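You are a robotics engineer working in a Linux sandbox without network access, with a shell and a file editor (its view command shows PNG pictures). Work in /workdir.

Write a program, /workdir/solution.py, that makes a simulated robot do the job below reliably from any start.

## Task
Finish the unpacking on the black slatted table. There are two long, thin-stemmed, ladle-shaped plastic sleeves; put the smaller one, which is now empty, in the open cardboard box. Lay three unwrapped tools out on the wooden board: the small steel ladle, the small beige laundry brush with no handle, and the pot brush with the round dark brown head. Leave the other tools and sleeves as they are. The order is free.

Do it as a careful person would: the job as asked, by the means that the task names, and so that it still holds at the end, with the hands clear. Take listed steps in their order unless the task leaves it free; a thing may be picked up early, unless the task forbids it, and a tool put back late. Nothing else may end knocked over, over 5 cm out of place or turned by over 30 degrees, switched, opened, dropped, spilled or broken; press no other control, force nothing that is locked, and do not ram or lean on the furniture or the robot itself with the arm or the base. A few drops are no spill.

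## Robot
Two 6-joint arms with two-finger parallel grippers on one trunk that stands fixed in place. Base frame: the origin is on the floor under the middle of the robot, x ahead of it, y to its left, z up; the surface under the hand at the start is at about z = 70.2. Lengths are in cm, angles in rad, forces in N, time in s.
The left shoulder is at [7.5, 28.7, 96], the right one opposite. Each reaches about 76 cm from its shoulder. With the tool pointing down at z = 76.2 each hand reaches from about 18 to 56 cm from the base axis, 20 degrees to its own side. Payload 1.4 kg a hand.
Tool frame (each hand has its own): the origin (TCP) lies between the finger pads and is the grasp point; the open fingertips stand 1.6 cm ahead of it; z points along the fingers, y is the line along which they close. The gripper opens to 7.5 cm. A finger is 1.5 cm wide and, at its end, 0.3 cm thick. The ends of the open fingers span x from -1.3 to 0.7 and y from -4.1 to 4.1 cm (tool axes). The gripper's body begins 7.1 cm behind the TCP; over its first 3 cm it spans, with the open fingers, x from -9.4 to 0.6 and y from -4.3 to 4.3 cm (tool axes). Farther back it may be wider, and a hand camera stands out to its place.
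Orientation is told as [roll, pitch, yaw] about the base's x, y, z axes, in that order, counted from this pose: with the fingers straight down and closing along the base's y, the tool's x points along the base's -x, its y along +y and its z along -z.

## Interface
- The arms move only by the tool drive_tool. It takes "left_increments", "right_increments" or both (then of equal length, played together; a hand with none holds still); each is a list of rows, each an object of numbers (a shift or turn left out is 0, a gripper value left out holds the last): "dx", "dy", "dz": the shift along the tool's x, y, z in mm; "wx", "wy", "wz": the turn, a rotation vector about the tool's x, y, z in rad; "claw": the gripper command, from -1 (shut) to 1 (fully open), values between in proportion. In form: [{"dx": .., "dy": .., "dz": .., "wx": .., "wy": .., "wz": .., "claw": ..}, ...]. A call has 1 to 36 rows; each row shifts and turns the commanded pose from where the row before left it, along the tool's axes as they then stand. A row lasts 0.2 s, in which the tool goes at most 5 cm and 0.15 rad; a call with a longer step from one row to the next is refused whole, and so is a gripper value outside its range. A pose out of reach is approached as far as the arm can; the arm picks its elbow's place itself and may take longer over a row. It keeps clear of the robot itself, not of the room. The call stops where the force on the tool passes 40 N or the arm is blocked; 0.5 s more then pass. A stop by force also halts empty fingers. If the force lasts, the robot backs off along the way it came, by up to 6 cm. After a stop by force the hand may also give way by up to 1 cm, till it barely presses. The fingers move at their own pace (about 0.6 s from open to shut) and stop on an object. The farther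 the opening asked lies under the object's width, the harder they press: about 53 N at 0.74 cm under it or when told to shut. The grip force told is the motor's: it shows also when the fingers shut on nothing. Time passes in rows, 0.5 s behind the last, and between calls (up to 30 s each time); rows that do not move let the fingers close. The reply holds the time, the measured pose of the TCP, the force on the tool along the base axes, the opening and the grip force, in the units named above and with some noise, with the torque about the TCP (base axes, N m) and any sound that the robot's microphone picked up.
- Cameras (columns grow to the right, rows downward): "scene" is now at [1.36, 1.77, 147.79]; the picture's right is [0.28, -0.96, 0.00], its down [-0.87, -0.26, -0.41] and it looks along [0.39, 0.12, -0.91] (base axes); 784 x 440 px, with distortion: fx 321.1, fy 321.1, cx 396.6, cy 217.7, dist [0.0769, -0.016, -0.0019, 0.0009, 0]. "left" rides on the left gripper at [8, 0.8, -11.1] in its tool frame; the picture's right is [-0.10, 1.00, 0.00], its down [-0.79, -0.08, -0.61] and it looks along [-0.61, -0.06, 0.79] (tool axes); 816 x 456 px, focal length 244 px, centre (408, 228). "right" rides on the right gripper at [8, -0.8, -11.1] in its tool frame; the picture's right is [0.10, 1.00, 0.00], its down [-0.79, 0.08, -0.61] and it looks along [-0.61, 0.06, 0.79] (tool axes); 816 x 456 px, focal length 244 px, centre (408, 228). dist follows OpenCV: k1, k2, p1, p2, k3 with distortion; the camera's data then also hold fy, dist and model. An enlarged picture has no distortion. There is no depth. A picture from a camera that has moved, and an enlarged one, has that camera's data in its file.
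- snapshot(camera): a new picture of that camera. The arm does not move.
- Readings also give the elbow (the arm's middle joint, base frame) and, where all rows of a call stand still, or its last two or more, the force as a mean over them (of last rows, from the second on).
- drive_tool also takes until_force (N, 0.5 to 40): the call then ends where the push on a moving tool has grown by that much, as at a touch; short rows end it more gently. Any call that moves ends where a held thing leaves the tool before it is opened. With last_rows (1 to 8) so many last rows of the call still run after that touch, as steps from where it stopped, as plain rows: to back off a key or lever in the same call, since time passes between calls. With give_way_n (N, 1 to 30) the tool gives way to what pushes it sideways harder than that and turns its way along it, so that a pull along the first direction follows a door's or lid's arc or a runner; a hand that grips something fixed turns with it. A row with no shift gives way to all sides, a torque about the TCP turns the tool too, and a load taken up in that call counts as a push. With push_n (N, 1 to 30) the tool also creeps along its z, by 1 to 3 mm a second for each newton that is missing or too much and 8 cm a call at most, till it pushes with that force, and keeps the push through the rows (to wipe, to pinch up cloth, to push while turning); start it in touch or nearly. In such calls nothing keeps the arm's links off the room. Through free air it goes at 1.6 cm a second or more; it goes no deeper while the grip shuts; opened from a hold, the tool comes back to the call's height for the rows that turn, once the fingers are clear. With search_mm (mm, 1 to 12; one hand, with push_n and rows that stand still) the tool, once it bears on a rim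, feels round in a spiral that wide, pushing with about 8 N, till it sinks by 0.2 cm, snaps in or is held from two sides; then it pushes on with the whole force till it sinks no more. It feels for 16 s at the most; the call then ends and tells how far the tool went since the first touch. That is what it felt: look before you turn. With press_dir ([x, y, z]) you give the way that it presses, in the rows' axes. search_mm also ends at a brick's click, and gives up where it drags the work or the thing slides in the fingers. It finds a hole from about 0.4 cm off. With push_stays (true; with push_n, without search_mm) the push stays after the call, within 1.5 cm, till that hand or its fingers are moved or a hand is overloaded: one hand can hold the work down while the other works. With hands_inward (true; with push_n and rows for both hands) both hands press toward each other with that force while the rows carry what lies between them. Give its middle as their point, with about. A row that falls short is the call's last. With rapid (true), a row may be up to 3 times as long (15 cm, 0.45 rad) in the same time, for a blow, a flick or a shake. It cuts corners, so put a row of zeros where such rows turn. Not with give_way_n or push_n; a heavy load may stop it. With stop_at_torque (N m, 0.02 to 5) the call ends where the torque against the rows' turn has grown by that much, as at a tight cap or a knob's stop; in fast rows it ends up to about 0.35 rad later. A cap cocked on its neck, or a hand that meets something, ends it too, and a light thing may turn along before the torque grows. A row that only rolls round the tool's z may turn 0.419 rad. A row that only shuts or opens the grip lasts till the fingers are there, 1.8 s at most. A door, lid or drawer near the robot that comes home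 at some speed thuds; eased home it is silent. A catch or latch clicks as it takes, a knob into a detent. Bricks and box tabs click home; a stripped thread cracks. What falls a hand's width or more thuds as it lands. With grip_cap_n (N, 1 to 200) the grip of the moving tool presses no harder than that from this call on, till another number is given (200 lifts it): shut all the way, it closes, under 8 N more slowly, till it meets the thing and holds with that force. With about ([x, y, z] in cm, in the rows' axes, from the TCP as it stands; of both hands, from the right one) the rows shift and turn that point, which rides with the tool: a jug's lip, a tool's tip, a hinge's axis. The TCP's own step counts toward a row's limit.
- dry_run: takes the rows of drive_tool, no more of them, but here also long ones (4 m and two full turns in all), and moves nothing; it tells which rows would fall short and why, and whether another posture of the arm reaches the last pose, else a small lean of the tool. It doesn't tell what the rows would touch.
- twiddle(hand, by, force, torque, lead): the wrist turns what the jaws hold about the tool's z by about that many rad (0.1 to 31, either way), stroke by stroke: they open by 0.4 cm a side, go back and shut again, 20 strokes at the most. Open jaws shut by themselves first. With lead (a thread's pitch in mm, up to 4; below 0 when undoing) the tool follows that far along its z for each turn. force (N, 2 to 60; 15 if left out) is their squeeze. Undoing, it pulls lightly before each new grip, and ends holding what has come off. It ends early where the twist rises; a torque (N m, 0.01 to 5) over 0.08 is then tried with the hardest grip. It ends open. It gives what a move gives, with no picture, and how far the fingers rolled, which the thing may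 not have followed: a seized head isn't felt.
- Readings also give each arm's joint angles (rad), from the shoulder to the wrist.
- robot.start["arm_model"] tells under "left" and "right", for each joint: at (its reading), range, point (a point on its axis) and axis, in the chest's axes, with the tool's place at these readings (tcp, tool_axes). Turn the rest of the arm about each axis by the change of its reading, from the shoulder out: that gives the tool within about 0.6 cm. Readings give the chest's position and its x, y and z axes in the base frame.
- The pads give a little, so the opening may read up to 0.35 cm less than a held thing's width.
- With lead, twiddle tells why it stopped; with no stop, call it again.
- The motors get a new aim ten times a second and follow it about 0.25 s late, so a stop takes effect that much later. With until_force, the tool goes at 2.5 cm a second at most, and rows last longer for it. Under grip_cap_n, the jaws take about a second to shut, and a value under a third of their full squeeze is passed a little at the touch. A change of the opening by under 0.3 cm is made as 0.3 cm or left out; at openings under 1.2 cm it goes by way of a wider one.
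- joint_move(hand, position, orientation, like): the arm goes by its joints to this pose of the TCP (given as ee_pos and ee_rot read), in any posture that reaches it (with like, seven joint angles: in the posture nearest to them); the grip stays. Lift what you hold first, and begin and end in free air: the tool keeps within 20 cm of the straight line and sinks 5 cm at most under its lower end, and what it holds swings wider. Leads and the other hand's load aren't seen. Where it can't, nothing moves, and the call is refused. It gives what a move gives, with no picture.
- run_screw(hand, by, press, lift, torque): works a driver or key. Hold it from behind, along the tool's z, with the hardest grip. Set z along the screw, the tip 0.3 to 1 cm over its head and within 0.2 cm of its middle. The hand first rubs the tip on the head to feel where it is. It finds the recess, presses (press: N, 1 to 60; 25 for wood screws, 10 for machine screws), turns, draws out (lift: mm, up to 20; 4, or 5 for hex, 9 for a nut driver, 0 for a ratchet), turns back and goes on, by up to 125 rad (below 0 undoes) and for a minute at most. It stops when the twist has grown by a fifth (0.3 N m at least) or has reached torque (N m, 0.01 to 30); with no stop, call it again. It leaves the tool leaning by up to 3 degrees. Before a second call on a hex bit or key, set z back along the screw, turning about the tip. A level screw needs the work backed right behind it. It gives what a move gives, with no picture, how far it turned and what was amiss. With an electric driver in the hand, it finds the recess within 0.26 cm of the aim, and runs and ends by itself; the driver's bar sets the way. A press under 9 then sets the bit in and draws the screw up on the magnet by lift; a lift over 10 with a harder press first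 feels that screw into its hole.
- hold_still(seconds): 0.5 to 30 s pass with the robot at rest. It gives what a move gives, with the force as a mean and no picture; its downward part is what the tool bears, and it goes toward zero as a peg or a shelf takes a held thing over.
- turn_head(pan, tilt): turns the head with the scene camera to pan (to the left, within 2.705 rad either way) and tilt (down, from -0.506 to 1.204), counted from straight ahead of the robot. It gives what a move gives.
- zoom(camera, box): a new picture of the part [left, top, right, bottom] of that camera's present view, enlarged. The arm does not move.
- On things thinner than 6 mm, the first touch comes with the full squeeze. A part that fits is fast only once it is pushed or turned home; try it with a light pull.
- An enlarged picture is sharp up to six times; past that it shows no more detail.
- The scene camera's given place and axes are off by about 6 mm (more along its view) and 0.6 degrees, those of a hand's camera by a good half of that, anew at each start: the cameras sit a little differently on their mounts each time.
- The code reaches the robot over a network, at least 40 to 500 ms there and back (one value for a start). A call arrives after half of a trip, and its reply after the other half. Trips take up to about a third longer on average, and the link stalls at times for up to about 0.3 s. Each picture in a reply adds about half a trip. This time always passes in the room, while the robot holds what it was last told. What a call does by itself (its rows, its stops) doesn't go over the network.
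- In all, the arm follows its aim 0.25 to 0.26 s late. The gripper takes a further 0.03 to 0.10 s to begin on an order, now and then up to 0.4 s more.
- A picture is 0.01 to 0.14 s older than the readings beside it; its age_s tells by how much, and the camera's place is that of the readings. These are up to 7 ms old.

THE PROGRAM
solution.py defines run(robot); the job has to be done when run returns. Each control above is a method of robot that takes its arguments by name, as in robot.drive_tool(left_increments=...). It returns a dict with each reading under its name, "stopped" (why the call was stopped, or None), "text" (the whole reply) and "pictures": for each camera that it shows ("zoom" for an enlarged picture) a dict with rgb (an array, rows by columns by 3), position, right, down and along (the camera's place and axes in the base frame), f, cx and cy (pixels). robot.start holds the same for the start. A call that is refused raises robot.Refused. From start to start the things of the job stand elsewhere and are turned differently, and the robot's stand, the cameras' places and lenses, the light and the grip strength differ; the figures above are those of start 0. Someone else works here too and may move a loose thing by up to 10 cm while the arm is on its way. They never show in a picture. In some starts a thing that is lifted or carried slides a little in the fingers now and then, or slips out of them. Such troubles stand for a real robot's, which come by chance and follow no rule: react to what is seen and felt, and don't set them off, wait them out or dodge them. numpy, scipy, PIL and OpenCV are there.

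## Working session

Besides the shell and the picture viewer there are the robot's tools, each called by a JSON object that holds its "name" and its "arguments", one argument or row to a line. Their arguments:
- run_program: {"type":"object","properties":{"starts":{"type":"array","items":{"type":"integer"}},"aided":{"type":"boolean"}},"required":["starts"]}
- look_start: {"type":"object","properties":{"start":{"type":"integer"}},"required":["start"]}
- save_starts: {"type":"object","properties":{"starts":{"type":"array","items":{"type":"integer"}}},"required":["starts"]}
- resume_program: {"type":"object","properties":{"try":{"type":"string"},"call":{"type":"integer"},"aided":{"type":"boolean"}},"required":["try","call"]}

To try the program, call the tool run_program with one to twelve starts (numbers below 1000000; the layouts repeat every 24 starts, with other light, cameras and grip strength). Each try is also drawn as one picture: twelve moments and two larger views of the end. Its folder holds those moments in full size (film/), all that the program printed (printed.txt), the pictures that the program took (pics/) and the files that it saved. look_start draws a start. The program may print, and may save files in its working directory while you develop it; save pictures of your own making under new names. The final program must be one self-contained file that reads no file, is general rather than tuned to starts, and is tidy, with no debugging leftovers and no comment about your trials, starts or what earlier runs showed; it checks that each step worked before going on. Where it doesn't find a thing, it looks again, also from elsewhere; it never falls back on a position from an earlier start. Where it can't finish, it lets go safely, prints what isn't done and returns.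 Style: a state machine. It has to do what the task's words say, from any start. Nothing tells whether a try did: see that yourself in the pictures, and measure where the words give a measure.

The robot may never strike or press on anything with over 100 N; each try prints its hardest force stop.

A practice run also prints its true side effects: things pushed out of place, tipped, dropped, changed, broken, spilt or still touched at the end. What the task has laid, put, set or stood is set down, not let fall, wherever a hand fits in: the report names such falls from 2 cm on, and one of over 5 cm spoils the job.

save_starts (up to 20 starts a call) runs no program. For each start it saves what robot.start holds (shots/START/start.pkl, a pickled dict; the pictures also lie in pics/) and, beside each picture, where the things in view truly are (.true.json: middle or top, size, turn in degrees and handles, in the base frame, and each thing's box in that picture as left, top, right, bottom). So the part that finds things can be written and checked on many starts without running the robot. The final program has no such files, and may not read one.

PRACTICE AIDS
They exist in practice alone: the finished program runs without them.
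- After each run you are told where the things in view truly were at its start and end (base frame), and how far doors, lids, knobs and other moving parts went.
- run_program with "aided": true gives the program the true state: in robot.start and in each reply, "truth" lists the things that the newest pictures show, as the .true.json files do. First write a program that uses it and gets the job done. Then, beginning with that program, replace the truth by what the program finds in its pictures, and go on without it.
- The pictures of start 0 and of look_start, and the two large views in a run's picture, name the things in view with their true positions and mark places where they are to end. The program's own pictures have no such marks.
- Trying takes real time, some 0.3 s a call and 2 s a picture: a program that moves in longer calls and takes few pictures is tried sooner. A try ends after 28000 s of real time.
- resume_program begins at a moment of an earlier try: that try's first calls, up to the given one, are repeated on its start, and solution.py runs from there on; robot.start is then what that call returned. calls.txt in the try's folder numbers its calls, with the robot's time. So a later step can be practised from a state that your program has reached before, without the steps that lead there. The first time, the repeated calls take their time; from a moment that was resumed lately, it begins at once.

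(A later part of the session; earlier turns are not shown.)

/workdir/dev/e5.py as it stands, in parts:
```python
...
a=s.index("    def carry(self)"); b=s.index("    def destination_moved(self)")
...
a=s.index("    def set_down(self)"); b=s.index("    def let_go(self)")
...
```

```bash
cd /workdir/dev; sed -n 140,456p m4.py
```

```text
    def in_place(self, name):
        pose = self.poses.get(name)
        if pose is None or name in self.fallen:
            return False
        if name == 'sleeve':
            return pose.z == BOX_FLOOR
        earlier = [other for other in TOOLS[:TOOLS.index(name)] if self.in_place(other)]
        return (inset(name, pose, self.poses['board'], BOARD) > -1.2
                and all(gap(posts_of(name, pose), posts_of(o, self.poses[o])) > -1.0 for o in earlier))


def spread_out(posts, places):
    """The middles of a thing's posts for each row of x, y, yaw."""
    turned = (posts[:, 0] + 1j * posts[:, 1]) * np.exp(1j * places[..., 2:3])
    return np.stack([places[..., :1] + turned.real, places[..., 1:2] + turned.imag], -1)


# ------------------------------------------------------------------ planning

# A hold: the arm, where along the thing it grips, its heading from the thing's axis, and its lean.
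Hold = namedtuple('Hold', 'arm place heading lean')
Plan = namedtuple('Plan', 'merit name hold target drag', defaults=(None,))
LEANS = np.radians([-20, -10, 0, 10, 20, 28, 35, 41, 46, 50, 54])
FEASIBLE = 0.1
KEEP_OUT = 0.5    # the share of the wanted clearance that the robot itself keeps from its body

# Ways to draw a brush over the table: the pads press on its top at a `place` along it, or, where the hand
# has to lean too far for them to bear, the fingers hook over its far rim, `beyond` that place.
Drag = namedtuple('Drag', 'place beyond height opening leans flaw')
DRAGS = {
    'laundry brush': (Drag(0, 0.0, 4.1, 3.2, np.radians([20, 28, 35]), 0.0),
                      Drag(0, 3.4, 3.0, 5.2, np.radians([41, 46, 50, 54]), 0.1),
                      Drag(0, 2.6, 3.5, 5.4, np.radians([54, 58]), 0.4)),
    'pot brush': (Drag(4.6, 0.0, 4.7, 2.0, np.radians([0, 10, 20, 28, 35]), 0.0),),
}
DRAG_LEAN = np.radians(35)    # the most at which the pads bear
STROKE_OPENING = 1.4


def hold_frame(name, pose, hold, drag=None):
    heading = pose.yaw + hold.heading
    ahead = (drag.beyond - 1.2 * np.sin(hold.lean)) if drag else -GRIPS[name].lead * np.sin(hold.lean)
    position = pose.outward([hold.place, 0, (drag or GRIPS[name]).height]) + ahead * level(heading)
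    return position, tool_axes(heading, hold.lean)


def squared(hold):
    """The hold once the closing fingers have turned the thing square to them."""
    return hold._replace(heading=hold.heading - wrap(hold.heading, np.pi))


def drag_frames(name, pose, spot, hold, drag):
    """The hand along a drag; it rights itself as it comes nearer."""
    leans = np.linspace(hold.lean, min(hold.lean, DRAG_LEAN), 6)
    for place, lean in zip(np.linspace(pose, spot, 6), leans):
        yield hold_frame(name, Pose(*place), hold._replace(lean=lean), drag)


def hand_pucks(frame, opening):
    """The hand as upright cylinders: rows of x, y, radius, bottom, and the clearance wanted."""
    half = opening / 2
    pair = [(0.3, half + 0.1, 1.2, 0.45, 1), (-0.9, half + 0.1, 1.2, 0.45, 1),
            (-0.5, half + 0.3, -2, 1, 1.5), (-2.2, half + 0.3, -2, 1, 1.5),
            (-1, half + 1, -5.5, 1.7, 2), (-4.5, half + 1, -5.5, 1.7, 2),
            (-1.6, 3.2, -9, 2.3, 2.5), (-7.2, 3.2, -9, 2.3, 2.5)]
    single = [(-4.4, 0, -14, 4, 3), (-4.4, 0, -21, 4.5, 3), (-9, 0, -19, 3.5, 3),
              (3.5, 0, -11.1, 1, 3), (*CAMERA, 1.8, 3)]
    balls = np.array([(x, s * y, z, r, want) for x, y, z, r, want in pair for s in (1, -1)] + single)
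    centres = frame[0] + balls[:, :3] @ frame[1].T
    bottoms = centres[:, 2] - balls[:, 3]
    bottoms[:4] += 0.8    # the fingertips are meant to come close to what a thing lies on
    return np.column_stack([centres[:, :2], balls[:, 3], bottoms, balls[:, 4]])


def load_pucks(name, pose):
    posts = np.array(MODELS[name].posts, float)
    bottoms = pose.outward(posts[:, :3] * [1, 1, 0])
    return np.column_stack([bottoms[:, :2], posts[:, 2], bottoms[:, 2] - GRIPS[name].droop,
                            np.full(len(posts), 3)])


def room(pucks, posts, ground=TABLE):
    """The least clearance, as a share of what is wanted; heights are known twice as well as places."""
    near = posts[np.hypot(*(posts[:, :2] - pucks[0, :2]).T) < 26 + posts[:, 2]]
    beside = cdist(pucks[:, :2], near[:, :2]) - pucks[:, 2:3] - near[:, 2]
    clearance = np.maximum(beside, 2 * (pucks[:, 3:4] - near[:, 3])).min(1, initial=99)
    return (np.minimum(clearance, 2 * (pucks[:, 3] - ground)) / pucks[:, 4]).min()


class Planner:
    """Chooses how to move one thing in the world as it now stands; `daring` gives up some margin."""

    def __init__(self, world, arms, name, daring=0.0):
        self.world, self.arms, self.name, self.daring = world, arms, name, daring
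        self.grip = GRIPS[name]
        self.posts = world.obstacles(without=name, clutter_height=2.2, only_solid=daring > 0)
        places = self.places_in_box() if name == 'sleeve' else self.places_on_board()
        self.targets = [place for place in places if not any(map(place[1].is_like, world.balked))]

    def comfort(self, arm, frame, opening):
        """The least of the arm's ease, the hand's room, and what it has over the robot's own keep-out margin."""
        ease = arm.ease(frame) + self.daring
        if ease <= 0:
            return ease
        from_body = room(hand_pucks(arm.reckoned(frame), opening), World.ROBOT, ground=0)
        from_things = room(hand_pucks(frame, opening), self.posts)
        return min(ease, (from_body - KEEP_OUT) / (1 - KEEP_OUT), from_things + 2 * self.daring)

    def holds(self, pose):
        """The feasible ways to take the thing, as (comfort, flaw, hold), best first."""
        found, own = [], posts_of(self.name, pose)
        for arm, place, skew, flip, lean in product(self.arms, self.grip.places, self.grip.skews, (0, np.pi), LEANS):
            hold = Hold(arm, place, skew + flip, lean)
            frame = hold_frame(self.name, pose, hold)
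            comfort = self.comfort(arm, frame, self.grip.opening)
            if comfort > FEASIBLE and room(hand_pucks(frame, 0)[-2:], own) > FEASIBLE:
                rank = self.grip.places.index(place)
                flaw = rank * (0.1 + 0.3 * rank * pose.pitch) + 1.5 * abs(skew) + 0.25 * abs(lean - 0.15)
                found.append((comfort, flaw + 0.3 * self.world.flops[self.name, hold], hold))
        return sorted(found, key=lambda option: option[1] - option[0])

    def pair_up(self, pose, holds, targets):
        """The best plan from some holds and some (worth, target), or None."""
        best = None
        for (comfort, flaw, hold), (worth, target) in product(holds, targets):
            if best and comfort - flaw + worth <= best.merit:
                continue
            frame = ride(hold_frame(self.name, pose, squared(hold)), pose, target)
            least = min(comfort, self.comfort(hold.arm, frame, self.grip.release - 0.5))
            if least > FEASIBLE and (not best or least - flaw + worth > best.merit):
                best = Plan(least - flaw + worth, self.name, hold, target)
        return best

    def places_in_box(self):
        """Places for the sleeve; tilting it lets the hand lean clear of the walls."""
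        box, found = self.world.poses['box'], []
        tilts = [(pitch, 0) for pitch in (0, -0.2, 0.2, -0.4, 0.4)] + [(0, roll) for roll in (-0.5, 0.5, -0.6, 0.6)]
        for x, y, skew, flip in product((0, -1.5, 1.5, -2.8, 2.8), (0, -2, 2, -3.5, 3.5), (0, -0.25, 0.25), (0, np.pi)):
            target = Pose(*box.outward([x, y, 0])[:2], box.yaw + skew + flip, BOX_FLOOR)
            spare = inset(self.name, target, box, BOX)
            if spare > 1.2:
                found += [(0.1 * (min(spare, 3.5) - 3.5) - 0.3 * abs(pitch) - (0.3 if self.daring else 1.5) * abs(roll),
                           target._replace(pitch=pitch, roll=roll)) for pitch, roll in tilts]
        return sorted(found, key=lambda option: -option[0])

    def places_on_board(self):
        """Places for this tool that leave the most room for all three, by many random climbs at once."""
        board, poses = self.world.poses['board'], self.world.poses
        rng, count = np.random.default_rng(0), 160
        places, strides, away = {}, {}, np.arctan2(board.y, board.x) - board.yaw
        for name in TOOLS:
            yaw = poses[name].yaw - board.yaw if name in poses else away
            if name != self.name and self.world.in_place(name):
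                places[name], strides[name] = np.tile([*board.inward(poses[name].at)[:2], yaw], (count, 1)), 0
            elif name == 'laundry brush':
                places[name], strides[name] = rng.uniform(-1, 1, (count, 3)) * [8, 4, np.pi], [1, 1, 0]
            else:
                along = [0, 0, np.round(wrap(away if name == 'pot brush' else yaw) / np.pi) * np.pi]
                places[name], strides[name] = rng.uniform(-1, 1, (count, 3)) * [2, 5, 0.3] + along, [1, 1, 0.08]
        posts = {name: np.array(MODELS[name].posts) for name in TOOLS}
        shoulders = board.inward([arm.shoulder for arm in self.arms])[:, :2]

        def reach_to_spare(name, places):
            """Roughly: by how much the wrist stays within reach with the hand leaning far."""
            sides = (-1,) if name == 'pot brush' else (-1, 1)
            wrists = spread_out(np.array([(GRIPS[name].places[0] + 13.5 * side, 0) for side in sides]), places)
            return 55.5 - np.linalg.norm(wrists[:, :, None] - shoulders, axis=-1).min((1, 2))

        def slack(places):
            discs = {name: spread_out(posts[name], places[name]) for name in TOOLS}
            gaps = [((BOARD[:2] - abs(discs[name])).min(-1) - posts[name][:, 2]).min(-1) + 0.3 for name in TOOLS]
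            gaps += [reach_to_spare(name, places[name]) for name in TOOLS if strides[name]]
            for a, b in zip(TOOLS, TOOLS[1:] + TOOLS[:1]):
                apart = np.linalg.norm(discs[a][:, :, None] - discs[b][:, None], axis=-1)
                gaps.append((apart - posts[a][:, 2:3] - posts[b][:, 2]).min((1, 2)))
            return -np.log(np.exp(-3 * np.array(gaps)).sum(0)) / 3

        value = slack(places)
        for stride in np.geomspace(1.5, 0.08, 250):
            tried = {name: places[name] + stride * rng.normal(size=(count, 3)) * strides[name] for name in TOOLS}
            new = slack(tried)
            for name in TOOLS:
                places[name][new > value] = tried[name][new > value]
            value = np.maximum(value, new)
        return [(0.7 * (value[k] - value.max()),
                 Pose(*board.outward([*places[self.name][k, :2], 0])[:2],
                      board.yaw + places[self.name][k, 2], BOARD_TOP))
                for k in np.argsort(-value)[:80] if value[k] > value.max() - 1.2]

    def direct(self, pose):
        return self.pair_up(pose, self.holds(pose)[:24], self.targets)

    def bare_spots(self, yaws, cost):
        """Poses on bare table, cheapest first; cost takes rows of x, y, yaw."""
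        places = np.array(list(product(range(10, 75, 2), range(-75, 76, 2), yaws)), float)
        spare = self.world.elbow_room(self.name, places)
        places, spare = places[spare > 1.5], spare[spare > 1.5]
        costs = cost(places) - 0.2 * np.minimum(spare, 4)
        return [(-costs[k], Pose(*places[k])) for k in np.argsort(costs)]

    def first_that_helps(self, plans):
        """Of plans that end on the table, an early one from which the thing can go straight to its place."""
        pairs = ((plan, self.direct(plan.target)) for plan in islice(filter(None, plans), 40))
        helpful = islice((pair for pair in pairs if pair[1]), 6)
        return max(helpful, key=lambda pair: pair[0].merit + pair[1].merit, default=(None,))[0]

    def relay(self, pose, holds):
        """Put the thing down where it can be taken anew, by the other hand if need be."""
        home = self.world.poses['box' if self.name == 'sleeve' else 'board']
        spots = self.bare_spots(np.arange(0, 2 * np.pi, np.pi / 12),
                                lambda p: 0.01 * np.hypot(p[:, 0] - home.x, p[:, 1] - home.y)
                                + 0.3 * abs(wrap(p[:, 2] - home.yaw, np.pi)))
        plans = (self.pair_up(pose, holds[:6], [spot]) for spot in spots[:1500] if spot[1].distance(pose) > 3)
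        return self.first_that_helps(plan for plan in plans if plan and plan.merit - spots[0][0] > -0.3)

    def drag_to(self, pose, spot):
        path = np.linspace(pose[:3], spot[:3], 6)
        spare = self.world.elbow_room(self.name, path)
        if spare[1:].min() < min(1.0, spare[0]):
            return None
        best, midway = None, Pose(*path[2])
        for arm, slant, drag in product(self.arms, (0, -0.35, 0.35), DRAGS[self.name]):
            heading = np.arctan2(*(midway.at - arm.shoulder)[1::-1]) + slant
            straight_back = spot.yaw == pose.yaw and (pose.at - spot.at) @ level(heading) > 0.85 * pose.distance(spot)
            if drag.beyond and not straight_back:
                continue
            for hold in (Hold(arm, drag.place, heading - midway.yaw, lean) for lean in drag.leans):
                frames = drag_frames(self.name, pose, spot, hold, drag)
                comforts = list(takewhile(lambda comfort: comfort > 0.3,
                                          (self.comfort(arm, frame, drag.opening) for frame in frames)))
                if len(comforts) == len(path):
                    merit = min(comforts) - 0.2 * (abs(slant) + hold.lean) - drag.flaw
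                    if not best or merit > best.merit:
                        best = Plan(merit, self.name, hold, spot, drag)
        return best

    def drag(self, pose):
        """Draw a brush under the fingertips to where they can get round it."""
        if self.name not in DRAGS or pose.z != TABLE:
            return None
        spots = self.bare_spots(pose.yaw + np.array([0, -0.35, 0.35, -0.7, 0.7]),
                                lambda p: 0.04 * np.hypot(p[:, 0] - pose.x, p[:, 1] - pose.y)
                                + 0.3 * abs(p[:, 2] - pose.yaw))
        holds = [Hold(*way) for way in product(self.arms, self.grip.places[:1], (0, np.pi), LEANS[2:7:2])]
        handy = (spot for _, spot in spots[:1500] if spot.distance(pose) > 3 and any(
            hold.arm.ease(moved(hold_frame(self.name, spot, hold), 2 * level(spot.yaw + hold.heading))) == 1
            for hold in holds))
        return self.first_that_helps(self.drag_to(pose, spot) for spot in handy)

    def stroke(self, pose):
        """For a brush on its edge: (merit, arm, start, end) of a stroke that tips it toward bare table."""
        middle, options = pose.outward([0, 0, 1.2]), []
        for way in (level(pose.yaw + np.pi / 2), level(pose.yaw - np.pi / 2)):
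            spare = self.world.elbow_room(self.name, np.array([[*(middle + 4.4 * way)[:2], pose.yaw]]))[0]
            for arm, slant, lean in product(self.arms, (0, -0.35, 0.35, -0.7, 0.7), LEANS[2:]):
                outward = middle - arm.shoulder
                axes = tool_axes(np.arctan2(outward[1], outward[0]) + slant, lean)
                start, end = ((middle + along * way + up * UP, axes) for along, up in ((-3.5, 4.6), (1.8, 3.0)))
                comfort = min(self.comfort(arm, frame, STROKE_OPENING) for frame in (start, end))
                if comfort > FEASIBLE:
                    merit = comfort + 0.2 * (min(spare, 2) - lean - abs(slant)) - 0.005 * way @ outward
                    options.append((merit, arm, start, end))
        return max(options, key=lambda option: option[0], default=None)

    def plan(self):
        pose = self.world.poses[self.name]
        holds = self.holds(pose)
        direct = self.pair_up(pose, holds, self.targets)
        if self.name != 'laundry brush':
            return direct or self.relay(pose, holds) or self.drag(pose)
        if not direct:
            return self.drag(pose) or self.relay(pose, holds)
        drag = direct.merit < 0.25 and self.drag(pose)
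        return drag if drag and self.direct(drag.target).merit > direct.merit + 0.2 else direct


def out_from_under_plate(pucks):
    """The shortest level shift that takes the pucks clear of the plate that carries the arms."""
    depths = np.add(PLATE[:2], 3) + pucks[:, 2:3] - abs(pucks[:, :2])
    ahead, aside = depths[(depths > 0).all(1)].max(0, initial=0)
    return np.array([ahead, 0, 0] if ahead <= aside else [0, aside * np.sign(pucks[0, 1]), 0])


def route(world, arm, goal, load=None):
    """Joints up, across and down to a frame, as low as clears everything; load is (name, pose, frame)."""
    posts = world.obstacles(without=load and load[0], clutter_height=6)
    goal, best = arm.reckoned(goal), None

    def carried(frame):
        name, pose, taken = load
        pucks = load_pucks(name, pose)
        pucks[:, [0, 1, 3]] = frame[0] + (pucks[:, [0, 1, 3]] - taken[0]) @ taken[1] @ frame[1].T
        return pucks

    def clearance(joints):
        frame = arm.real(arm.forward(joints))
        pucks = np.vstack([hand_pucks(frame, arm.opening) - [0, 0, 0, 1, 0]] + ([carried(frame)] if load else []))
        pucks[:, 4] = 4.5
        return room(pucks, posts)

    start, lead = arm.aim, []
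    if load and start[0][2] < PLATE[2] and (way_out := out_from_under_plate(carried(arm.real(start)))).any():
        lifted = moved(start, UP * max(0, TABLE + 7 - start[0][2]))
        lead = arm.line(start, lifted[0] - start[0]) + arm.line(lifted, way_out)
        start = moved(lifted, way_out)
    for height in range(78, 101, 2):
        rise = arm.line(start, UP * max(0, height - start[0][2]))
        fall = arm.line(goal, UP * max(0, height - goal[0][2]))[::-1] + [arm.nearest(goal)]
        across = list(np.linspace(rise[-1], fall[0], 25))
        least = min(map(clearance, across))
        if not best or least > best[0]:
            best = least, lead + rise + across + fall
        if least >= 1:
            break
    return best[1]
```

```bash
cd /workdir; python - <<'E'
import cv2,numpy as np
d='runs/089_start203/pics/'
n=['130_right','152_right','155_right','162_left','169_right','174_right','199_left','203_left']
ims=[cv2.putText(cv2.imread(d+k+'.png'),k,(10,30),0,1,(0,255,255),2) for k in n]
cv2.imwrite('pics/a.png',np.vstack([np.hstack(ims[i:i+2]) for i in range(0,8,2)]))
E
cd dev; grep -n "sleeve" m1.py m2.py m3.py; sed -n 95,203p m1.py
```

```text
m1.py:1:"""Finish the unpacking: the small sleeve goes in the box, three tools go on the board.
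m1.py:140:    'sleeve': Model(
m1.py:178:    'sleeve': Grip((-2, -0.8), 2.0, 0, (0,), 4.6, 4.6, None, (0.1, 3.6), 7),
m2.py:216:    """Whether white shows in the box's mouth: the soft sleeve, however it has folded."""
    return np.column_stack([np.full(12, x), half_width * np.cos(a), z + half_height * np.sin(a)])


def oval(x, z, half_length, half_width, rise=0.0):
    a = np.linspace(0, 2 * np.pi, 28, endpoint=False)
    return np.column_stack([x + half_length * np.cos(a), half_width * np.sin(a), z + rise * np.cos(a)])


def oblong(z, half_length, half_width):
    return np.array([[i * half_length, j * half_width, z] for i, j in product((1, -1), repeat=2)])


def part(look, *outlines):
    return look, np.vstack(outlines)


def row_of_posts(start, end, radius, top):
    count = int(np.hypot(*np.subtract(end, start)) / 1.2) + 2
    return [(x, y, radius, top) for x, y in np.linspace(start, end, count)]


def fence(half_length, half_width, radius, top):
    corners = oblong(0, half_length, half_width)[[0, 1, 3, 2, 0], :2]
    return sum((row_of_posts(a, b, radius, top) for a, b in zip(corners, corners[1:])), [])


# parts: convex pieces, hindmost first, and how each looks; posts: the bulk as upright cylinders (x, y, radius, top);
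# period: the turn after which it looks the same; cell: map resolution to search at;
# fill: how strongly its inside shows its look; sure: the least score of a real sighting.
Model = namedtuple('Model', 'parts posts period cell fill sure')
MODELS = {
    'board': Model(
        [part('wood', oblong(0.2, 12, 8), oblong(2.05, 12, 8))],
        fence(11, 7, 1, 2.2) + row_of_posts((-5, 0), (5, 0), 6.5, 2.2),
        np.pi, 0.8, 0.6, 0.55),
    'box': Model(
        [part('wood', oblong(0, 15.3, 9.3), oblong(13, 15.5, 9.5),
              oblong(4.2, 17.4, 9.3), oblong(4.2, 15.3, 11.35))],
        fence(15.3, 9.3, 0.4, 13) + fence(16, 10, 0.5, 10.5) + fence(16.8, 10.8, 0.6, 7),
        np.pi, 0.8, 0.7, 0.55),
    'cup': Model(
        [part('wood', oval(0, 2.2, 3.4, 3.4), oval(0, 9, 4.2, 4.2)),
         part('pale', oval(0, 9, 4.2, 4.2), oval(0, 11.2, 4.6, 4.6))],
        [(0, 0, 4.5, 11.2)],
        0.1, 0.4, 0.5, 0.47),
    'sleeve': Model(
        [part('white', hoop(-11.4, 3.5, 1, 1), hoop(-6.3, 3.5, 1.5, 1.5), hoop(-3.8, 1.7, 0.9, 0.9)),
         part('white', hoop(-3.8, 1.6, 0.8, 0.8), hoop(11.2, 1.6, 0.7, 0.7))],
        [(-7.7, 0, 3.8, 3.3)] + row_of_posts((-4, 0), (9.7, 0), 1.6, 1.6)
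        + [(-10.4, y, 1, 3.3) for y in (-2.6, 2.6)],
        2 * np.pi, 0.4, 0.5, 0.6),
    'ladle': Model(
        [part('rings', oval(7.8, 2.8, 3.05, 3.05, rise=0.65)),
         part('lines', hoop(5, 0.75, 2.2, 0.1), hoop(3, 0.55, 1.9, 0.1)),
         part('lines', hoop(3, 0.55, 1.9, 0.1), hoop(-9.3, 1, 0.3, 0.1), hoop(-10.8, 0.4, 0.15, 0.1))],
        [(7.8, 0, 3.05, 3.2)] + row_of_posts((4, 0), (-3, 0), 0.7, 2.2) + row_of_posts((-4, 0), (-9.9, 0), 1, 1.3),
        2 * np.pi, 0.28, None, 0.42),
    'laundry brush': Model(
        [part('napped', oval(0, 0.2, 4, 3.2), oval(0, 1, 4, 3.2), oval(0, 2.4, 3.8, 3))],
        [(x, 0, 3.15, 2.4) for x in (-0.9, 0.9)],
        np.pi, 0.4, 0.6, 0.65),
    'pot brush': Model(
        [part('pale', hoop(-8.75, 0.65, 1.6, 0.65), hoop(-8.5, 0.93, 1.6, 0.93), hoop(0.6, 0.88, 1.6, 0.88)),
         part('dark', *(oval(4.6, z, r, r) for z, r in ((0, 3), (0.8, 3.9), (2.3, 3.9), (3, 3))))],
        [(4.7, 0, 4, 3.3)] + row_of_posts((-7.8, 0), (0, 0), 0.95, 2.5),
        2 * np.pi, 0.4, 0.6, 0.45),
}

# How the brushes show from close by; against the light only the laundry brush's bristles do.
GUISES = {
    'laundry brush': ([part('pale', MODELS['laundry brush'].parts[0][1])],
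                      [part('grainy', oval(0, 2, 4.3, 3.5), oval(0, 2.5, 4.3, 3.5))]),
    'pot brush': (MODELS['pot brush'].parts,),
}

# places: where along it the fingers may close, best first; height: of the TCP over its underside;
# lead: how far ahead of the TCP they bear on it; skews: by how much they may be off square;
# opening and release: finger gaps to take it and to let it go; force: the squeeze, None for a mere pinch;
# widths: the gaps at which it is held; droop: how far its ends may hang.
Grip = namedtuple('Grip', 'places height lead skews opening release force widths droop')
GRIPS = {
    'laundry brush': Grip((0,), 2.0, 0.8, (0, -0.2, 0.2), 7.5, 7.5, 25, (5.6, 7.1), 1),
    'ladle': Grip((2.2, 0.5), 2.1, 0, (0, -0.25, 0.25), 4.5, 2.7, 30, (0.6, 2.5), 1.5),
    'sleeve': Grip((-2, -0.8), 2.0, 0, (0,), 4.6, 4.6, None, (0.1, 3.6), 7),
    'pot brush': Grip((-3.5, -4.8, -6.2), 2.2, 0, (0,), 3.4, 2.9, 40, (1.3, 2.5), 13),
}
TOOLS = ('laundry brush', 'ladle', 'pot brush')
PROPPED = dict(z=TABLE + 2.9, pitch=0.3)          # the pot brush with its head on another brush
ON_EDGE = dict(z=TABLE + 3.2, roll=np.pi / 2)     # the laundry brush, as it may land after a fall


def posts_of(name, pose):
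    """A thing's bulk in the base frame, as rows of x, y, radius, top."""
    posts = np.array(MODELS[name].posts, float)
    tops = pose.outward(posts[:, [0, 1, 3]])
    return np.column_stack([tops[:, :2], posts[:, 2], tops[:, 2]])


def inset(name, pose, holder, size):
    """How far a thing stays inside the outline of the board or box; below zero it sticks out."""
    posts = posts_of(name, pose)
    inside = np.subtract(size[:2], abs(holder.inward(posts[:, [0, 1, 3]])[:, :2]))
    return (inside.min(1) - posts[:, 2]).min()


def gap(posts, others):
    return (cdist(posts[:, :2], others[:, :2]) - posts[:, 2:3] - others[:, 2]).min()
```

View /workdir/pics/a.png

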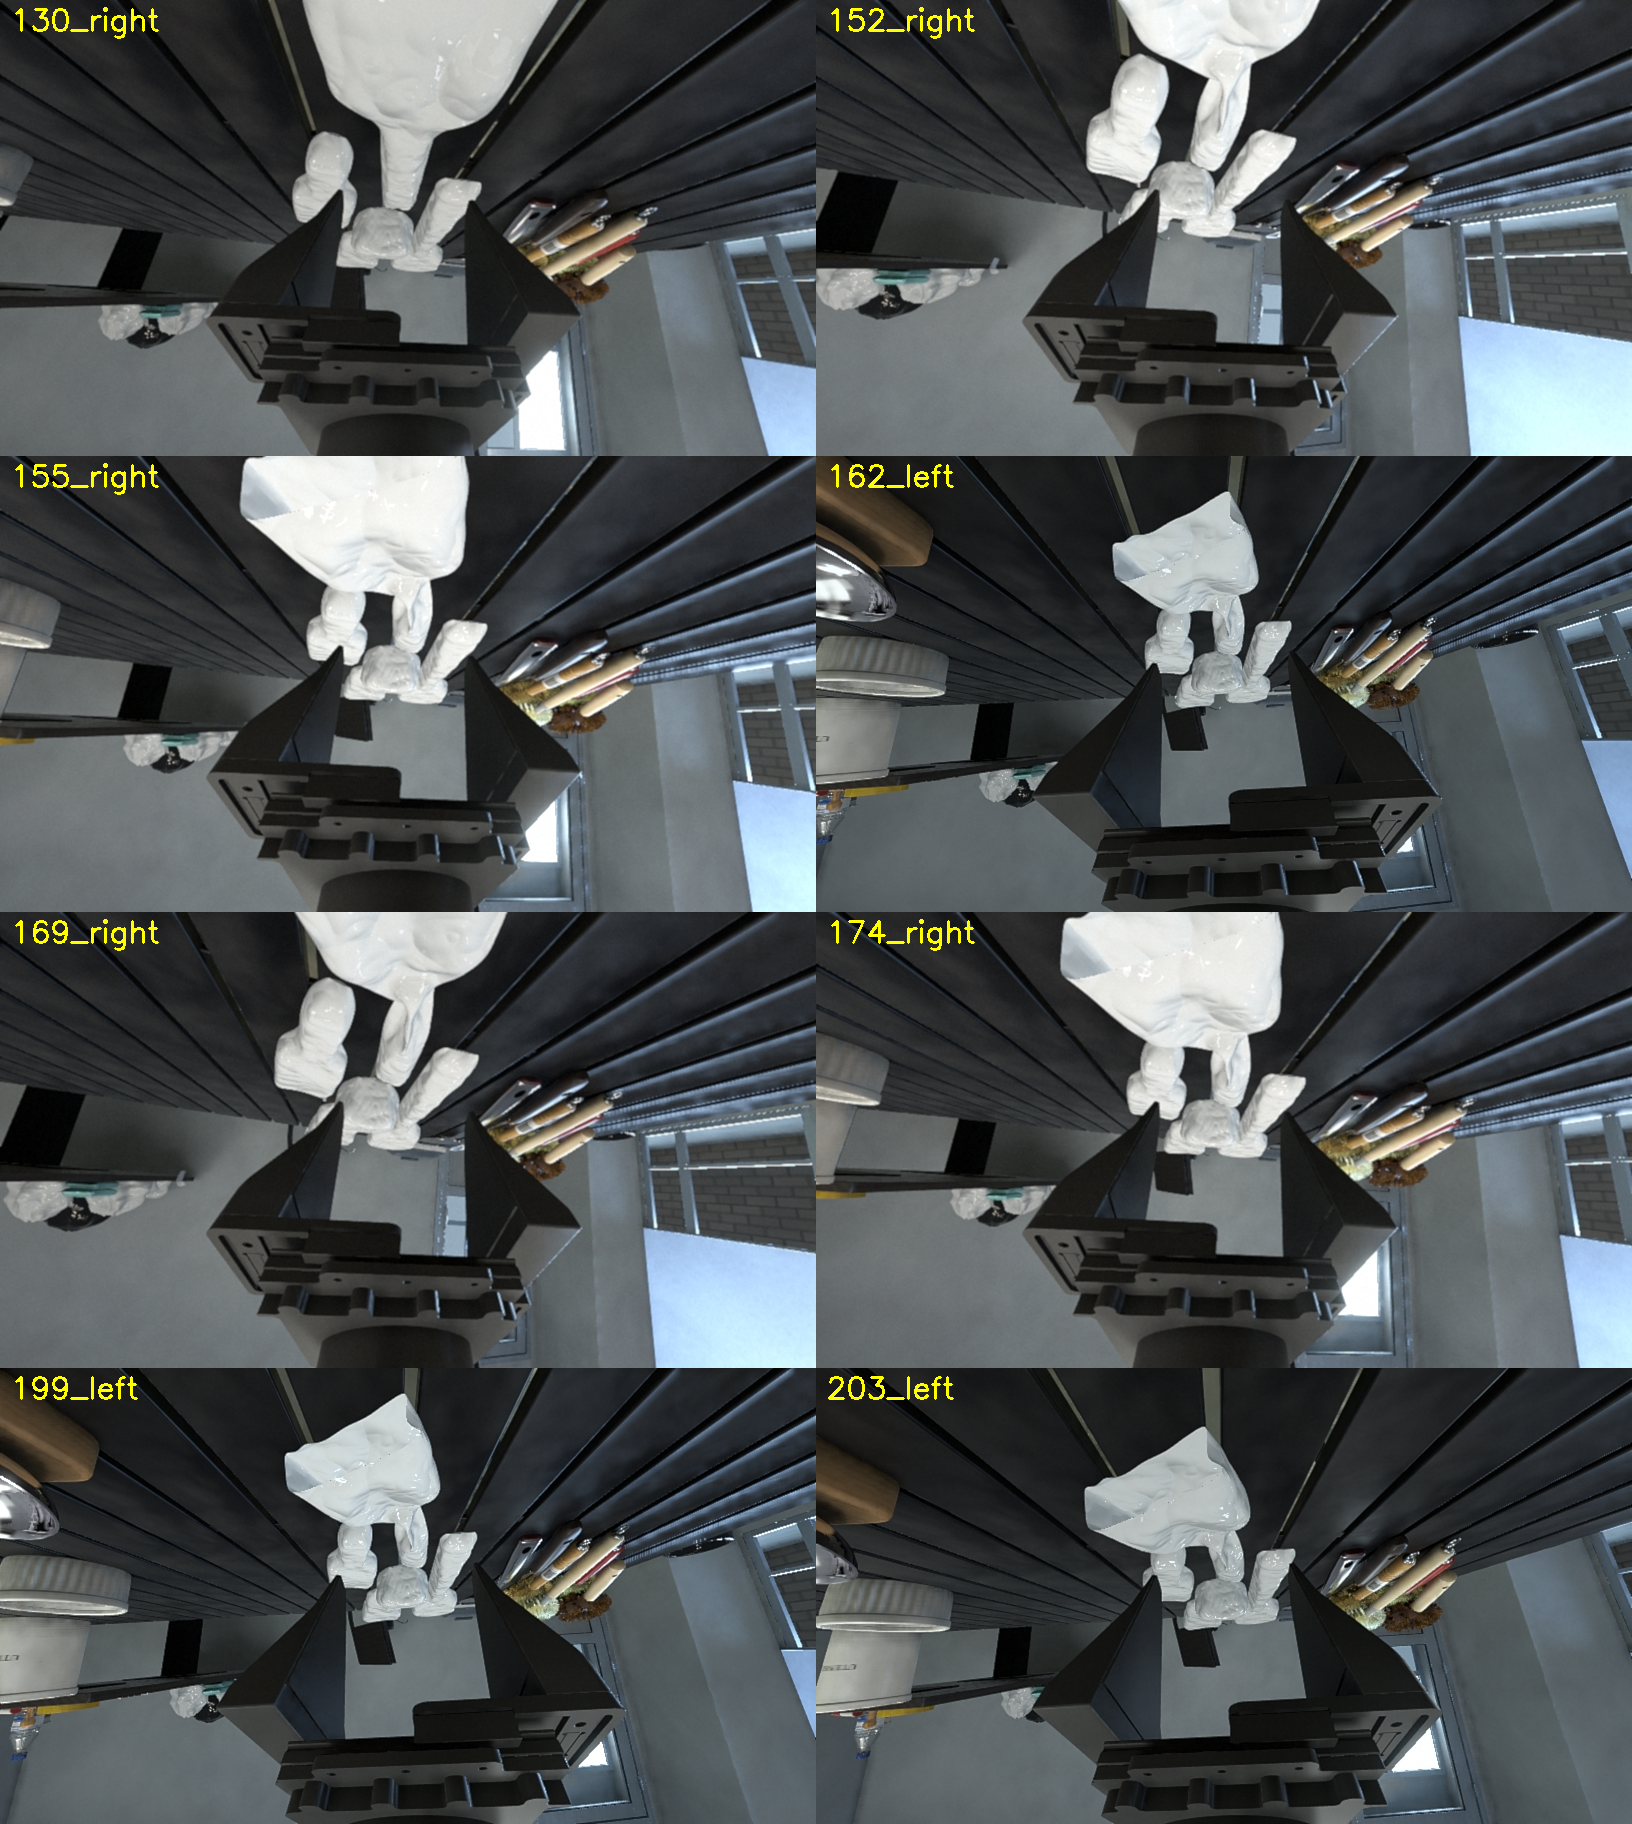

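```bash
cd /workdir/dev; sed -n 1,200p m2.py
```

```text
# ------------------------------------------------------------------ vision

OUTLINE_POINTS = 120


def project(picture, points):
    offset = np.asarray(points, float) - picture['position']
    depth = offset @ picture['along']
    depth = np.where(depth > 0.5, depth, np.nan)
    x, y = offset @ picture['right'] / depth, offset @ picture['down'] / depth
    if picture.get('dist') is not None:
        r2 = x * x + y * y
        gain = 1 + picture['dist'][0] * r2 + picture['dist'][1] * r2 * r2
        x, y = x * gain, y * gain
    pixels = [picture['cx'] + picture['f'] * x, picture['cy'] + picture.get('fy', picture['f']) * y]
    return np.nan_to_num(np.stack(pixels, -1), nan=-1e4)


def flatten(eye, points, z):
    """Where the sight lines through the points meet the level z."""
    drop = np.maximum(eye[2] - points[..., 2:], 1)
    return eye[:2] + (points[..., :2] - eye[:2]) * (eye[2] - z) / drop


def reposed(picture, pivot, rotation, shift):
    """The same picture with its camera turned about a pivot and shifted."""
    camera = {key: rotation @ picture[key] for key in ('right', 'down', 'along')}
    return {**picture, **camera, 'position': pivot + rotation @ (picture['position'] - pivot) + shift}


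def blotted(picture, points, radius):
    """The same picture with balls about these points marked as not to be looked at."""
    clear = picture['clear'].copy()
    sizes = picture['f'] * radius / np.linalg.norm(points - picture['position'], axis=1)
    for pixel, size in zip(np.round(project(picture, points)).astype(int).tolist(), sizes):
        cv2.circle(clear, pixel, int(size) + 1, 0, -1)
    return {**picture, 'clear': clear}


def colour_cast(rgb):
    """The camera's tint, from the dark greys that fill most of any view."""
    pixels = rgb[::4, ::4].reshape(-1, 3).astype(np.float32)
    value = pixels.mean(1)
    grey = (value > 15) & (value < 60) & (np.ptp(pixels, axis=1) < 0.35 * value)
    return np.median(pixels[grey] / value[grey, None], 0) if grey.sum() > 50 else np.ones(3, np.float32)


def looks(rgb, grain):
    """How much each pixel looks like each material, from 0 to 1."""
    red, green, blue = np.moveaxis(rgb, -1, 0)
    value = rgb.mean(-1)
    warm = (red - blue) / (red + blue + 6)
    brown = ramp(abs(2 * green - red - blue) / (red + blue + 6), 0.24, 0.14)
    plain = ramp(warm, 0.24, 0.15)
    pale = ramp(np.log(value + 8), np.log(28), np.log(170)) * plain
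    return {'wood': ramp(warm, 0.08, 0.26) * brown,
            'dark': ramp(warm, 0.15, 0.33) * brown * ramp(value, 85, 55),
            'white': ramp(value, 70, 170) * plain,
            'pale': pale,
            'napped': 0.75 * pale * (1 + grain),
            'grainy': grain * plain}


def slope(image, blur):
    """The gradient as complex numbers, about 1 long at a step from 0 to 1."""
    image = cv2.GaussianBlur(image.astype(np.float32), (0, 0), blur)
    return (cv2.Scharr(image, -1, 1, 0) + 1j * cv2.Scharr(image, -1, 0, 1)) * np.float32(blur / 12.8)


def speckle(rgb):
    """How much fine grain, running no one way, there is about each pixel, from 0 to 1."""
    step = slope(np.sqrt(rgb.mean(-1) + 8), 0.7) ** 2
    real, imaginary, energy = (cv2.GaussianBlur(k, (0, 0), 2.2) for k in (step.real, step.imag, abs(step)))
    grain = np.sqrt(np.maximum(energy - np.hypot(real, imaginary), 0))
    return ramp(grain / np.median(grain), 1.5, 3.2)


def fill_hull(image, points, value):
    cv2.fillConvexPoly(image, cv2.convexHull(np.round(points).astype(np.int32)), value)


class Map:
    """Pictures from one viewpoint, laid flat on the level z; columns run along x, rows along y."""

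    FAINTEST = {'rings': 0.1, 'lines': 0.035}    # steel has no colour of its own, only edges

    def __init__(self, pictures, low, high, z, cell):
        self.low, self.z, self.cell, self.eye = np.asarray(low, float), z, cell, pictures[0]['position']
        self.size = tuple(int(n) for n in np.ceil((high - self.low) / cell))
        xs, ys = (self.low[k] + (np.arange(2 * self.size[k]) - 0.5) * cell / 2 for k in (0, 1))
        grid = np.stack(np.broadcast_arrays(xs[None], ys[:, None], z), -1)
        self.fine = np.zeros(grid.shape, np.float32)
        seen, grain = np.zeros(grid.shape[:2], bool), np.zeros(grid.shape[:2], np.float32)
        for picture in pictures:
            pixels = project(picture, grid).astype(np.float32)
            shown = cv2.remap(picture['clear'], pixels, None, cv2.INTER_LINEAR) == 255
            self.fine[shown] = cv2.remap(picture['rgb'], pixels, None, cv2.INTER_LINEAR)[shown] / picture['cast']
            grain[shown] = cv2.remap(picture['grain'], pixels, None, cv2.INTER_LINEAR)[shown]
            seen |= shown
        if self.eye[2] > PLATE[2]:
            seen &= (abs(flatten(self.eye, grid, PLATE[2])) > np.add(PLATE[:2], 0.5)).any(-1)
        self.seen = cv2.erode(seen[::2, ::2].astype(np.float32), np.ones((3, 3)))
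        self.rgb = self.shrink(self.fine)
        self.looks = looks(self.rgb, self.shrink(grain))

    def shrink(self, image):
        return cv2.resize(image, self.size, interpolation=cv2.INTER_AREA)

    def cells(self, points):
        return (flatten(self.eye, points, self.z) - self.low) / self.cell

    def edges(self, look, blur):
        """Edge directions at even strength; doubled in angle where either side may be the brighter."""
        if look in self.looks:
            step = slope(self.looks[look], blur)
            return step * self.seen / np.hypot(abs(step), 0.12)
        step = slope(np.log(self.fine.max(-1) + 12), 0.6) ** 2
        real, imaginary, energy = (cv2.GaussianBlur(self.shrink(k), (0, 0), 0.6 * blur)
                                   for k in (step.real, step.imag, abs(step)))
        return (real + 1j * imaginary) * self.seen / (energy + self.FAINTEST[look] ** 2)

    def sheen(self, bright, dim):
        """Glare on the table: grey cells, steeply viewed or dim, that the largest dark stretch fades into."""
        value = np.log(cv2.medianBlur(self.rgb.max(-1), 5) + 10)
        smooth = cv2.morphologyEx(value, cv2.MORPH_GRADIENT, np.ones((3, 3))) < 0.25
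        offsets = np.moveaxis(np.indices(value.shape)[::-1], 0, -1) * self.cell + self.low - self.eye[:2]
        steep = np.linalg.norm(offsets, axis=-1) < 0.6 * (self.eye[2] - self.z)
        smooth &= (steep | dim) & (self.seen > 0) & (self.looks['wood'] < 0.2)
        patches = cv2.connectedComponents(np.uint8(smooth), connectivity=4)[1]
        return patches == np.bincount(patches[smooth & ~bright], minlength=1).argmax()

    def stencils(self, name, pose):
        """The thing's silhouette for each of its looks, and the cell in them that marks its place."""
        outlines = [(look, self.cells(pose.outward(points))) for look, points in MODELS[name].parts]
        origin = np.round((pose.at[:2] - self.low) / self.cell)
        every = np.vstack([outline for _, outline in outlines] + [origin])
        corner = np.floor(every.min(0)) - 5
        size = tuple(int(n) for n in np.ceil(every.max(0)) + 5 - corner)
        masks = {look: np.zeros((4 * size[1], 4 * size[0]), np.float32) for look, _ in outlines}
        for (look, outline), other in product(outlines, masks):
            fill_hull(masks[other], (outline - corner) * 4 + 1.5, float(other == look))
        masks = {look: cv2.resize(mask, size, interpolation=cv2.INTER_AREA) for look, mask in masks.items()}
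        return masks, tuple(int(n) for n in origin - corner)

    def likeness(self, name, pose, edges, blur):
        """How well the silhouette fits with the thing shifted to each cell, from 0 to 1."""
        masks, anchor = self.stencils(name, pose)

        def overlap(image, stencil):
            return cv2.filter2D(image, -1, stencil, anchor=anchor, borderType=cv2.BORDER_CONSTANT)

        score = 1
        for look, mask in masks.items():
            if look == 'rings':
                mask = ramp(cv2.distanceTransform(np.uint8(mask > 0.3), cv2.DIST_L2, 5) * self.cell, 0, 1.3)
            rim = slope(mask, blur)
            length = abs(rim)
            if look in self.looks:
                shown = np.maximum(overlap(self.seen, mask), 0.5 * mask.sum())
                score = score * ramp(overlap(self.looks[look] * self.seen, mask) / shown, 0, MODELS[name].fill)
            else:
                rim = rim * rim / (length + 1e-6)
            fit = overlap(edges[look].real, rim.real) + overlap(edges[look].imag, rim.imag)
            shown = np.maximum(overlap(self.seen, length), (0.45 if look == 'lines' else 0.7) * length.sum())
            score = score * np.maximum(fit, 0) / shown
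        return score ** (1 / len(masks))

    def match(self, name, guess, yaws, reach, count=1, blur=1.0):
        """The best fitting poses within reach of a guess, as (score, pose)."""
        edges = {look: self.edges(look, blur) for look, _ in MODELS[name].parts}
        scores = np.array([self.likeness(name, guess._replace(yaw=yaw), edges, blur) for yaw in yaws])
        origin = np.round((guess.at[:2] - self.low) / self.cell)
        dy, dx = (np.indices(scores.shape[1:]) - origin[::-1, None, None]) * self.cell
        best = np.where(np.hypot(dx, dy) <= reach, scores.max(0), -1)
        found = []
        for _ in range(count):
            k = np.unravel_index(best.argmax(), best.shape)
            yaw = wrap(yaws[scores[:, k[0], k[1]].argmax()])
            found.append((float(best[k]), guess._replace(x=guess.x + dx[k], y=guess.y + dy[k], yaw=yaw)))
            best[np.hypot(dx - dx[k], dy - dy[k]) < 4] = -1
        return found


def corners_of(name):
    return np.vstack([points for _, points in MODELS[name].parts])


def map_around(pictures, name, pose, margin, cell):
    points = pose.outward(corners_of(name))
    z = points[:, 2].mean()
    outline = np.vstack([flatten(pictures[0]['position'], points, z), pose.at[:2]])
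    low, high = np.maximum(outline.min(0), pose.at[:2] - 35), np.minimum(outline.max(0), pose.at[:2] + 35)
    return Map(pictures, low - margin, high + margin, z, cell)


def refine(pictures, name, pose):
    """The best fit close to a pose, as (score, pose)."""
    scale = 1.5 if name in ('board', 'box') else 1
    spread = {'laundry brush': 3, 'cup': 0}.get(name, 1)
    for cell, reach, blur, turns in ((0.25, 2.5, 1, range(-12, 13, 3)), (0.1, 0.6, 1.5, range(-3, 4))):
```

```bash
cd /workdir; grep -n hold_still runs/089_start203/calls.txt; cd dev; sed -n 1,94p m1.py; sed -n 196,232p m2.py; grep -n "def pinch" -A14 m3.py; grep -n "def raw_picture" -B2 -A26 m3.py; grep -n "def prepared\|def usable\|'cast'" m?.py; cat ../runs/089_start203/pics/152_right.json
```

```text
64:64 132.2 s hold_still
"""Finish the unpacking: the small sleeve goes in the box, three tools go on the board.

A state machine surveys the table, moves one thing, and surveys again until all is in place.
Lengths are in cm and angles in rad, in the robot's base frame. A "frame" is (position, axes).
"""
from collections import Counter, namedtuple
from itertools import islice, product, takewhile

import cv2
import numpy as np
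from scipy.ndimage import map_coordinates
from scipy.optimize import least_squares
from scipy.spatial.distance import cdist
from scipy.spatial.transform import Rotation

# ------------------------------------------------------------------ geometry

TABLE = 70.2
BOARD = (12.0, 8.0, 2.2)      # half length, half width, height
BOX = (15.5, 9.5, 13.0)
BOARD_TOP, BOX_FLOOR = TABLE + BOARD[2], TABLE + 0.6
PLATE = (16.0, 42.0, 86.5)    # the plate that carries the arms: front edge, half width, top
CAMERA = (8.0, 0.0, -11.1)    # where a hand's camera sits in its tool frame
UP = np.array([0.0, 0.0, 1.0])
FINGERS_DOWN = np.diag([-1.0, 1.0, -1.0])


def wrap(angle, period=2 * np.pi):
    return (angle + period / 2) % period - period / 2


def ramp(value, zero, one):
    return np.clip((value - zero) / (one - zero), 0, 1)


def turn(vector):
    return cv2.Rodrigues(np.asarray(vector, float))[0]


def turn_between(axes, goal):
    """The rotation vector, along `axes`, that turns them into `goal`."""
    return Rotation.from_matrix(axes.T @ goal).as_rotvec()


def level(yaw):
    return np.array([np.cos(yaw), np.sin(yaw), 0.0])


def attitude(yaw, pitch):
    return turn([0, 0, yaw]) @ turn([0, -pitch, 0])


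def tool_axes(heading, lean):
    """Fingers that close level and lean from straight down toward the heading."""
    return attitude(heading, lean) @ FINGERS_DOWN


def moved(frame, shift):
    return frame[0] + shift, frame[1]


class Pose(namedtuple('Pose', 'x y yaw z pitch roll', defaults=(TABLE, 0.0, 0.0))):
    """Where a thing lies: the middle of its underside and the way its long axis points."""

    @property
    def at(self):
        return np.array([self.x, self.y, self.z])

    @property
    def axes(self):
        return attitude(self.yaw, self.pitch) @ turn([self.roll, 0, 0])

    def outward(self, points):
        return self.at + np.asarray(points) @ self.axes.T

    def inward(self, points):
        return (np.asarray(points) - self.at) @ self.axes

    def distance(self, other):
        return np.hypot(self.x - other.x, self.y - other.y)

    def is_like(self, other):
        return self.distance(other) < 1.8 and np.linalg.norm(turn_between(self.axes, other.axes)) < 0.22


def ride(frame, old, new):
    """Where a frame gets to if it stays fixed to a thing that goes from one pose to another."""
    return new.outward(old.inward(frame[0])), new.axes @ old.axes.T @ frame[1]


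# ------------------------------------------------------------------ the things

def hoop(x, half_width, z, half_height):
    a = np.linspace(0, 2 * np.pi, 12, endpoint=False)
def refine(pictures, name, pose):
    """The best fit close to a pose, as (score, pose)."""
    scale = 1.5 if name in ('board', 'box') else 1
    spread = {'laundry brush': 3, 'cup': 0}.get(name, 1)
    for cell, reach, blur, turns in ((0.25, 2.5, 1, range(-12, 13, 3)), (0.1, 0.6, 1.5, range(-3, 4))):
        view = map_around(pictures, name, pose, reach + 3, cell * scale)
        yaws = np.unique(pose.yaw + np.radians(turns) * spread)
        score, pose = view.match(name, pose, yaws, reach, blur=blur)[0]
    return score, pose


def hunt(pictures, name, guess, reach):
    """The likeliest poses, turned any way, within reach of a guess."""
    model = MODELS[name]
    view = map_around(pictures, name, guess, reach + 8, model.cell)
    yaws = np.arange(0, model.period, 0.35 if name == 'laundry brush' else 0.105)
    return [pose for _, pose in view.match(name, guess, yaws, reach, count=4)]


def shows_in_box(pictures, box):
    """Whether white shows in the box's mouth: the soft sleeve, however it has folded."""
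    sight = pictures[0]['position'] - box.outward([0, 0, BOX[2]])
    doubt = 0.3 + pictures[0]['sway'] * sight @ sight / max(sight[2], 0.1)
    if doubt > 5:
        return False
    rim = box.outward(oblong(BOX[2], BOX[0] - doubt, BOX[1] - doubt))
    view = Map(pictures, rim[:, :2].min(0), rim[:, :2].max(0), rim[0, 2], 0.3)
    mouth = np.zeros_like(view.seen)
    fill_hull(mouth, view.cells(rim), 1.0)
    colours = view.rgb[view.seen * mouth > 0]
    if not len(colours):
        return False
    (red, _, blue), value = colours.T, colours.mean(1)
    white = (red - blue < 0.08 * (red + blue + 6)) & (value > 1.3 * np.median(value))
    return white.sum() * view.cell ** 2 > 8


176:    def pinch(self, width):
177-        """Close on a film by position, since a capped grip first meets thin things with its full squeeze."""
178-        self.drive([{'claw': width / 3.75 - 1}] * 3, grip_cap_n=200)
179-
180-    def stand(self, swing):
181-        """Go to a stance by the robot's own planner, which knows its body and leaves the aim exact."""
182-        goal = self.forward(self.stance(swing))
183-        orientation = Rotation.from_matrix(goal[1] @ FINGERS_DOWN).as_euler('xyz')
184-        reply = self.robot.joint_move(hand=self.hand, position=goal[0].tolist(), orientation=orientation.tolist())
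185-        self.note(reply)
186-        self.aim, self.adrift = self.read if reply['stopped'] else goal, False
187-        if reply['stopped']:
188-            raise Interrupted(reply['stopped'])
189-
190-    # -- camera
190-    # -- camera
191-
192:    def raw_picture(self):
193-        picture = camera_picture(self.robot.snapshot(camera=self.hand), self.hand, sway=0.04)
194-        picture['cast'] = colour_cast(picture['rgb'])
195-        half = self.opening / 2
196-        body = [(x, y, z) for x in (0.6, -4) for y in (-5.5, 5.5) for z in (-6.6, -12)]
197-        fingers = [[(0.5, s * half, 1.7), (0.5, s * (half + 0.5), 1.7), (-1.4, s * (half - 0.2), 1.7),
198-                    (0.7, s * (half + 3.2), -6.2), (0.7, s * (half - 0.2), -7), (-6, s * (half - 0.2), -6)]
199-                   for s in (1, -1)]
200-        for piece in [body] + fingers:
201-            fill_hull(picture['clear'], project(picture, self.read[0] + np.array(piece) @ self.read[1].T), 0)
202-        return picture
203-
204-    def corrected(self, picture, read):
205-        position, axes = self.real(read)
206-        return reposed(picture, read[0], axes @ read[1].T, position - read[0] + self.mount * axes[:, 1])
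207-
208-    def picture(self):
209-        return self.corrected(self.raw_picture(), self.read)
210-
211-    def blot_out(self, picture):
212-        """Mark where this arm stands in the way in a picture from the head."""
213-        position, axes = self.frame
214-        hand = position + np.array([(-4, 0, -9), (-0.5, 0, 0), CAMERA]) @ axes.T
215-        points = np.vstack([self.knuckles(self.nearest(self.read)), hand])
216-        cube = np.array(list(product((-1, 1), repeat=3)))
217-        for a, b, half in ((0, 1, 4.5), (1, 2, 4.5), (2, 3, 4.2), (3, 4, 4.5), (4, 5, 3.2), (4, 6, 1.5)):
218-            fill_hull(picture['clear'], project(picture, np.vstack(points[[a, b], None] + half * cube)), 0)
m2.py:97:            self.fine[shown] = cv2.remap(picture['rgb'], pixels, None, cv2.INTER_LINEAR)[shown] / picture['cast']
m2.py:238:    red, _, blue = np.moveaxis(cv2.GaussianBlur(picture['rgb'] / picture['cast'], (0, 0), 0.7), -1, 0)
m2.py:258:            looks(cv2.blur(picture['rgb'] / picture['cast'], (3, 3)), picture['grain'])[look], (0, 0), 0.8)
m2.py:298:    red, _, blue = np.moveaxis(cv2.blur(picture['rgb'] / picture['cast'], (5, 5)), -1, 0)
m3.py:194:        picture['cast'] = colour_cast(picture['rgb'])
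m3.py:246:        self.wide['cast'] = colour_cast(self.wide['rgb'])
m3.py:254:        return {**camera_picture(reply, 'zoom'), 'cast': self.wide['cast']}
{"position": [47.55, -7.16, 81.8], "right": [-0.3086, 0.9422, -0.1304], "down": [0.1916, 0.1959, 0.9618], "along": [0.9317, 0.2719, -0.2409], "f": 243.6, "cx": 408.0, "cy": 228.0, "age_s": 0.021}
```

```bash
cd /workdir; grep -H "shut pinch" runs/0[6-8]*/log.txt | awk '{print $1,$(NF-1),$NF}' | sed 's/runs\///; s/\/log.txt:[0-9]*//' | tr '\n' ';'; echo; grep -l "on the sleeve" runs/*/printed.txt; nproc
```

```text
066_start78 0.18 4.8;066_start79 0.17 3.9;066_start82 0.19 4.1;066_start86 0.22 3.7;066_start89 0.23 1.3;066_start90 0.22 2.1;066_start91 0.21 0.8;066_start92 0.18 5.3;066_start93 0.21 3.6;066_start94 0.2 5.2;066_start95 0.19 4.1;066_start96 0.2 1.2;075_start133 0.2 3.0;075_start134 0.17 4.5;075_start135 0.22 1.1;075_start137 0.2 4.5;075_start138 0.19 2.9;075_start139 0.22 3.4;075_start140 0.2 0.6;075_start141 0.21 2.7;075_start142 0.22 3.9;075_start143 0.2 0.1;075_start143 0.2 3.4;075_start144 0.22 2.1;075_start145 0.2 3.5;076_start121 0.2 3.3;076_start121 0.2 1.2;076_start145 0.2 4.5;076_start169 0.2 1.9;076_start193 0.2 2.7;079_start161 0.2 3.6;084_start161 2.56 59.4;088_start134 0.2 3.8;088_start186 0.19 3.6;
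runs/067_start131/printed.txt
runs/075_start143/printed.txt
runs/077_start148/printed.txt
runs/085_start173/printed.txt
runs/086_start180/printed.txt
runs/089_start203/printed.txt
2
```

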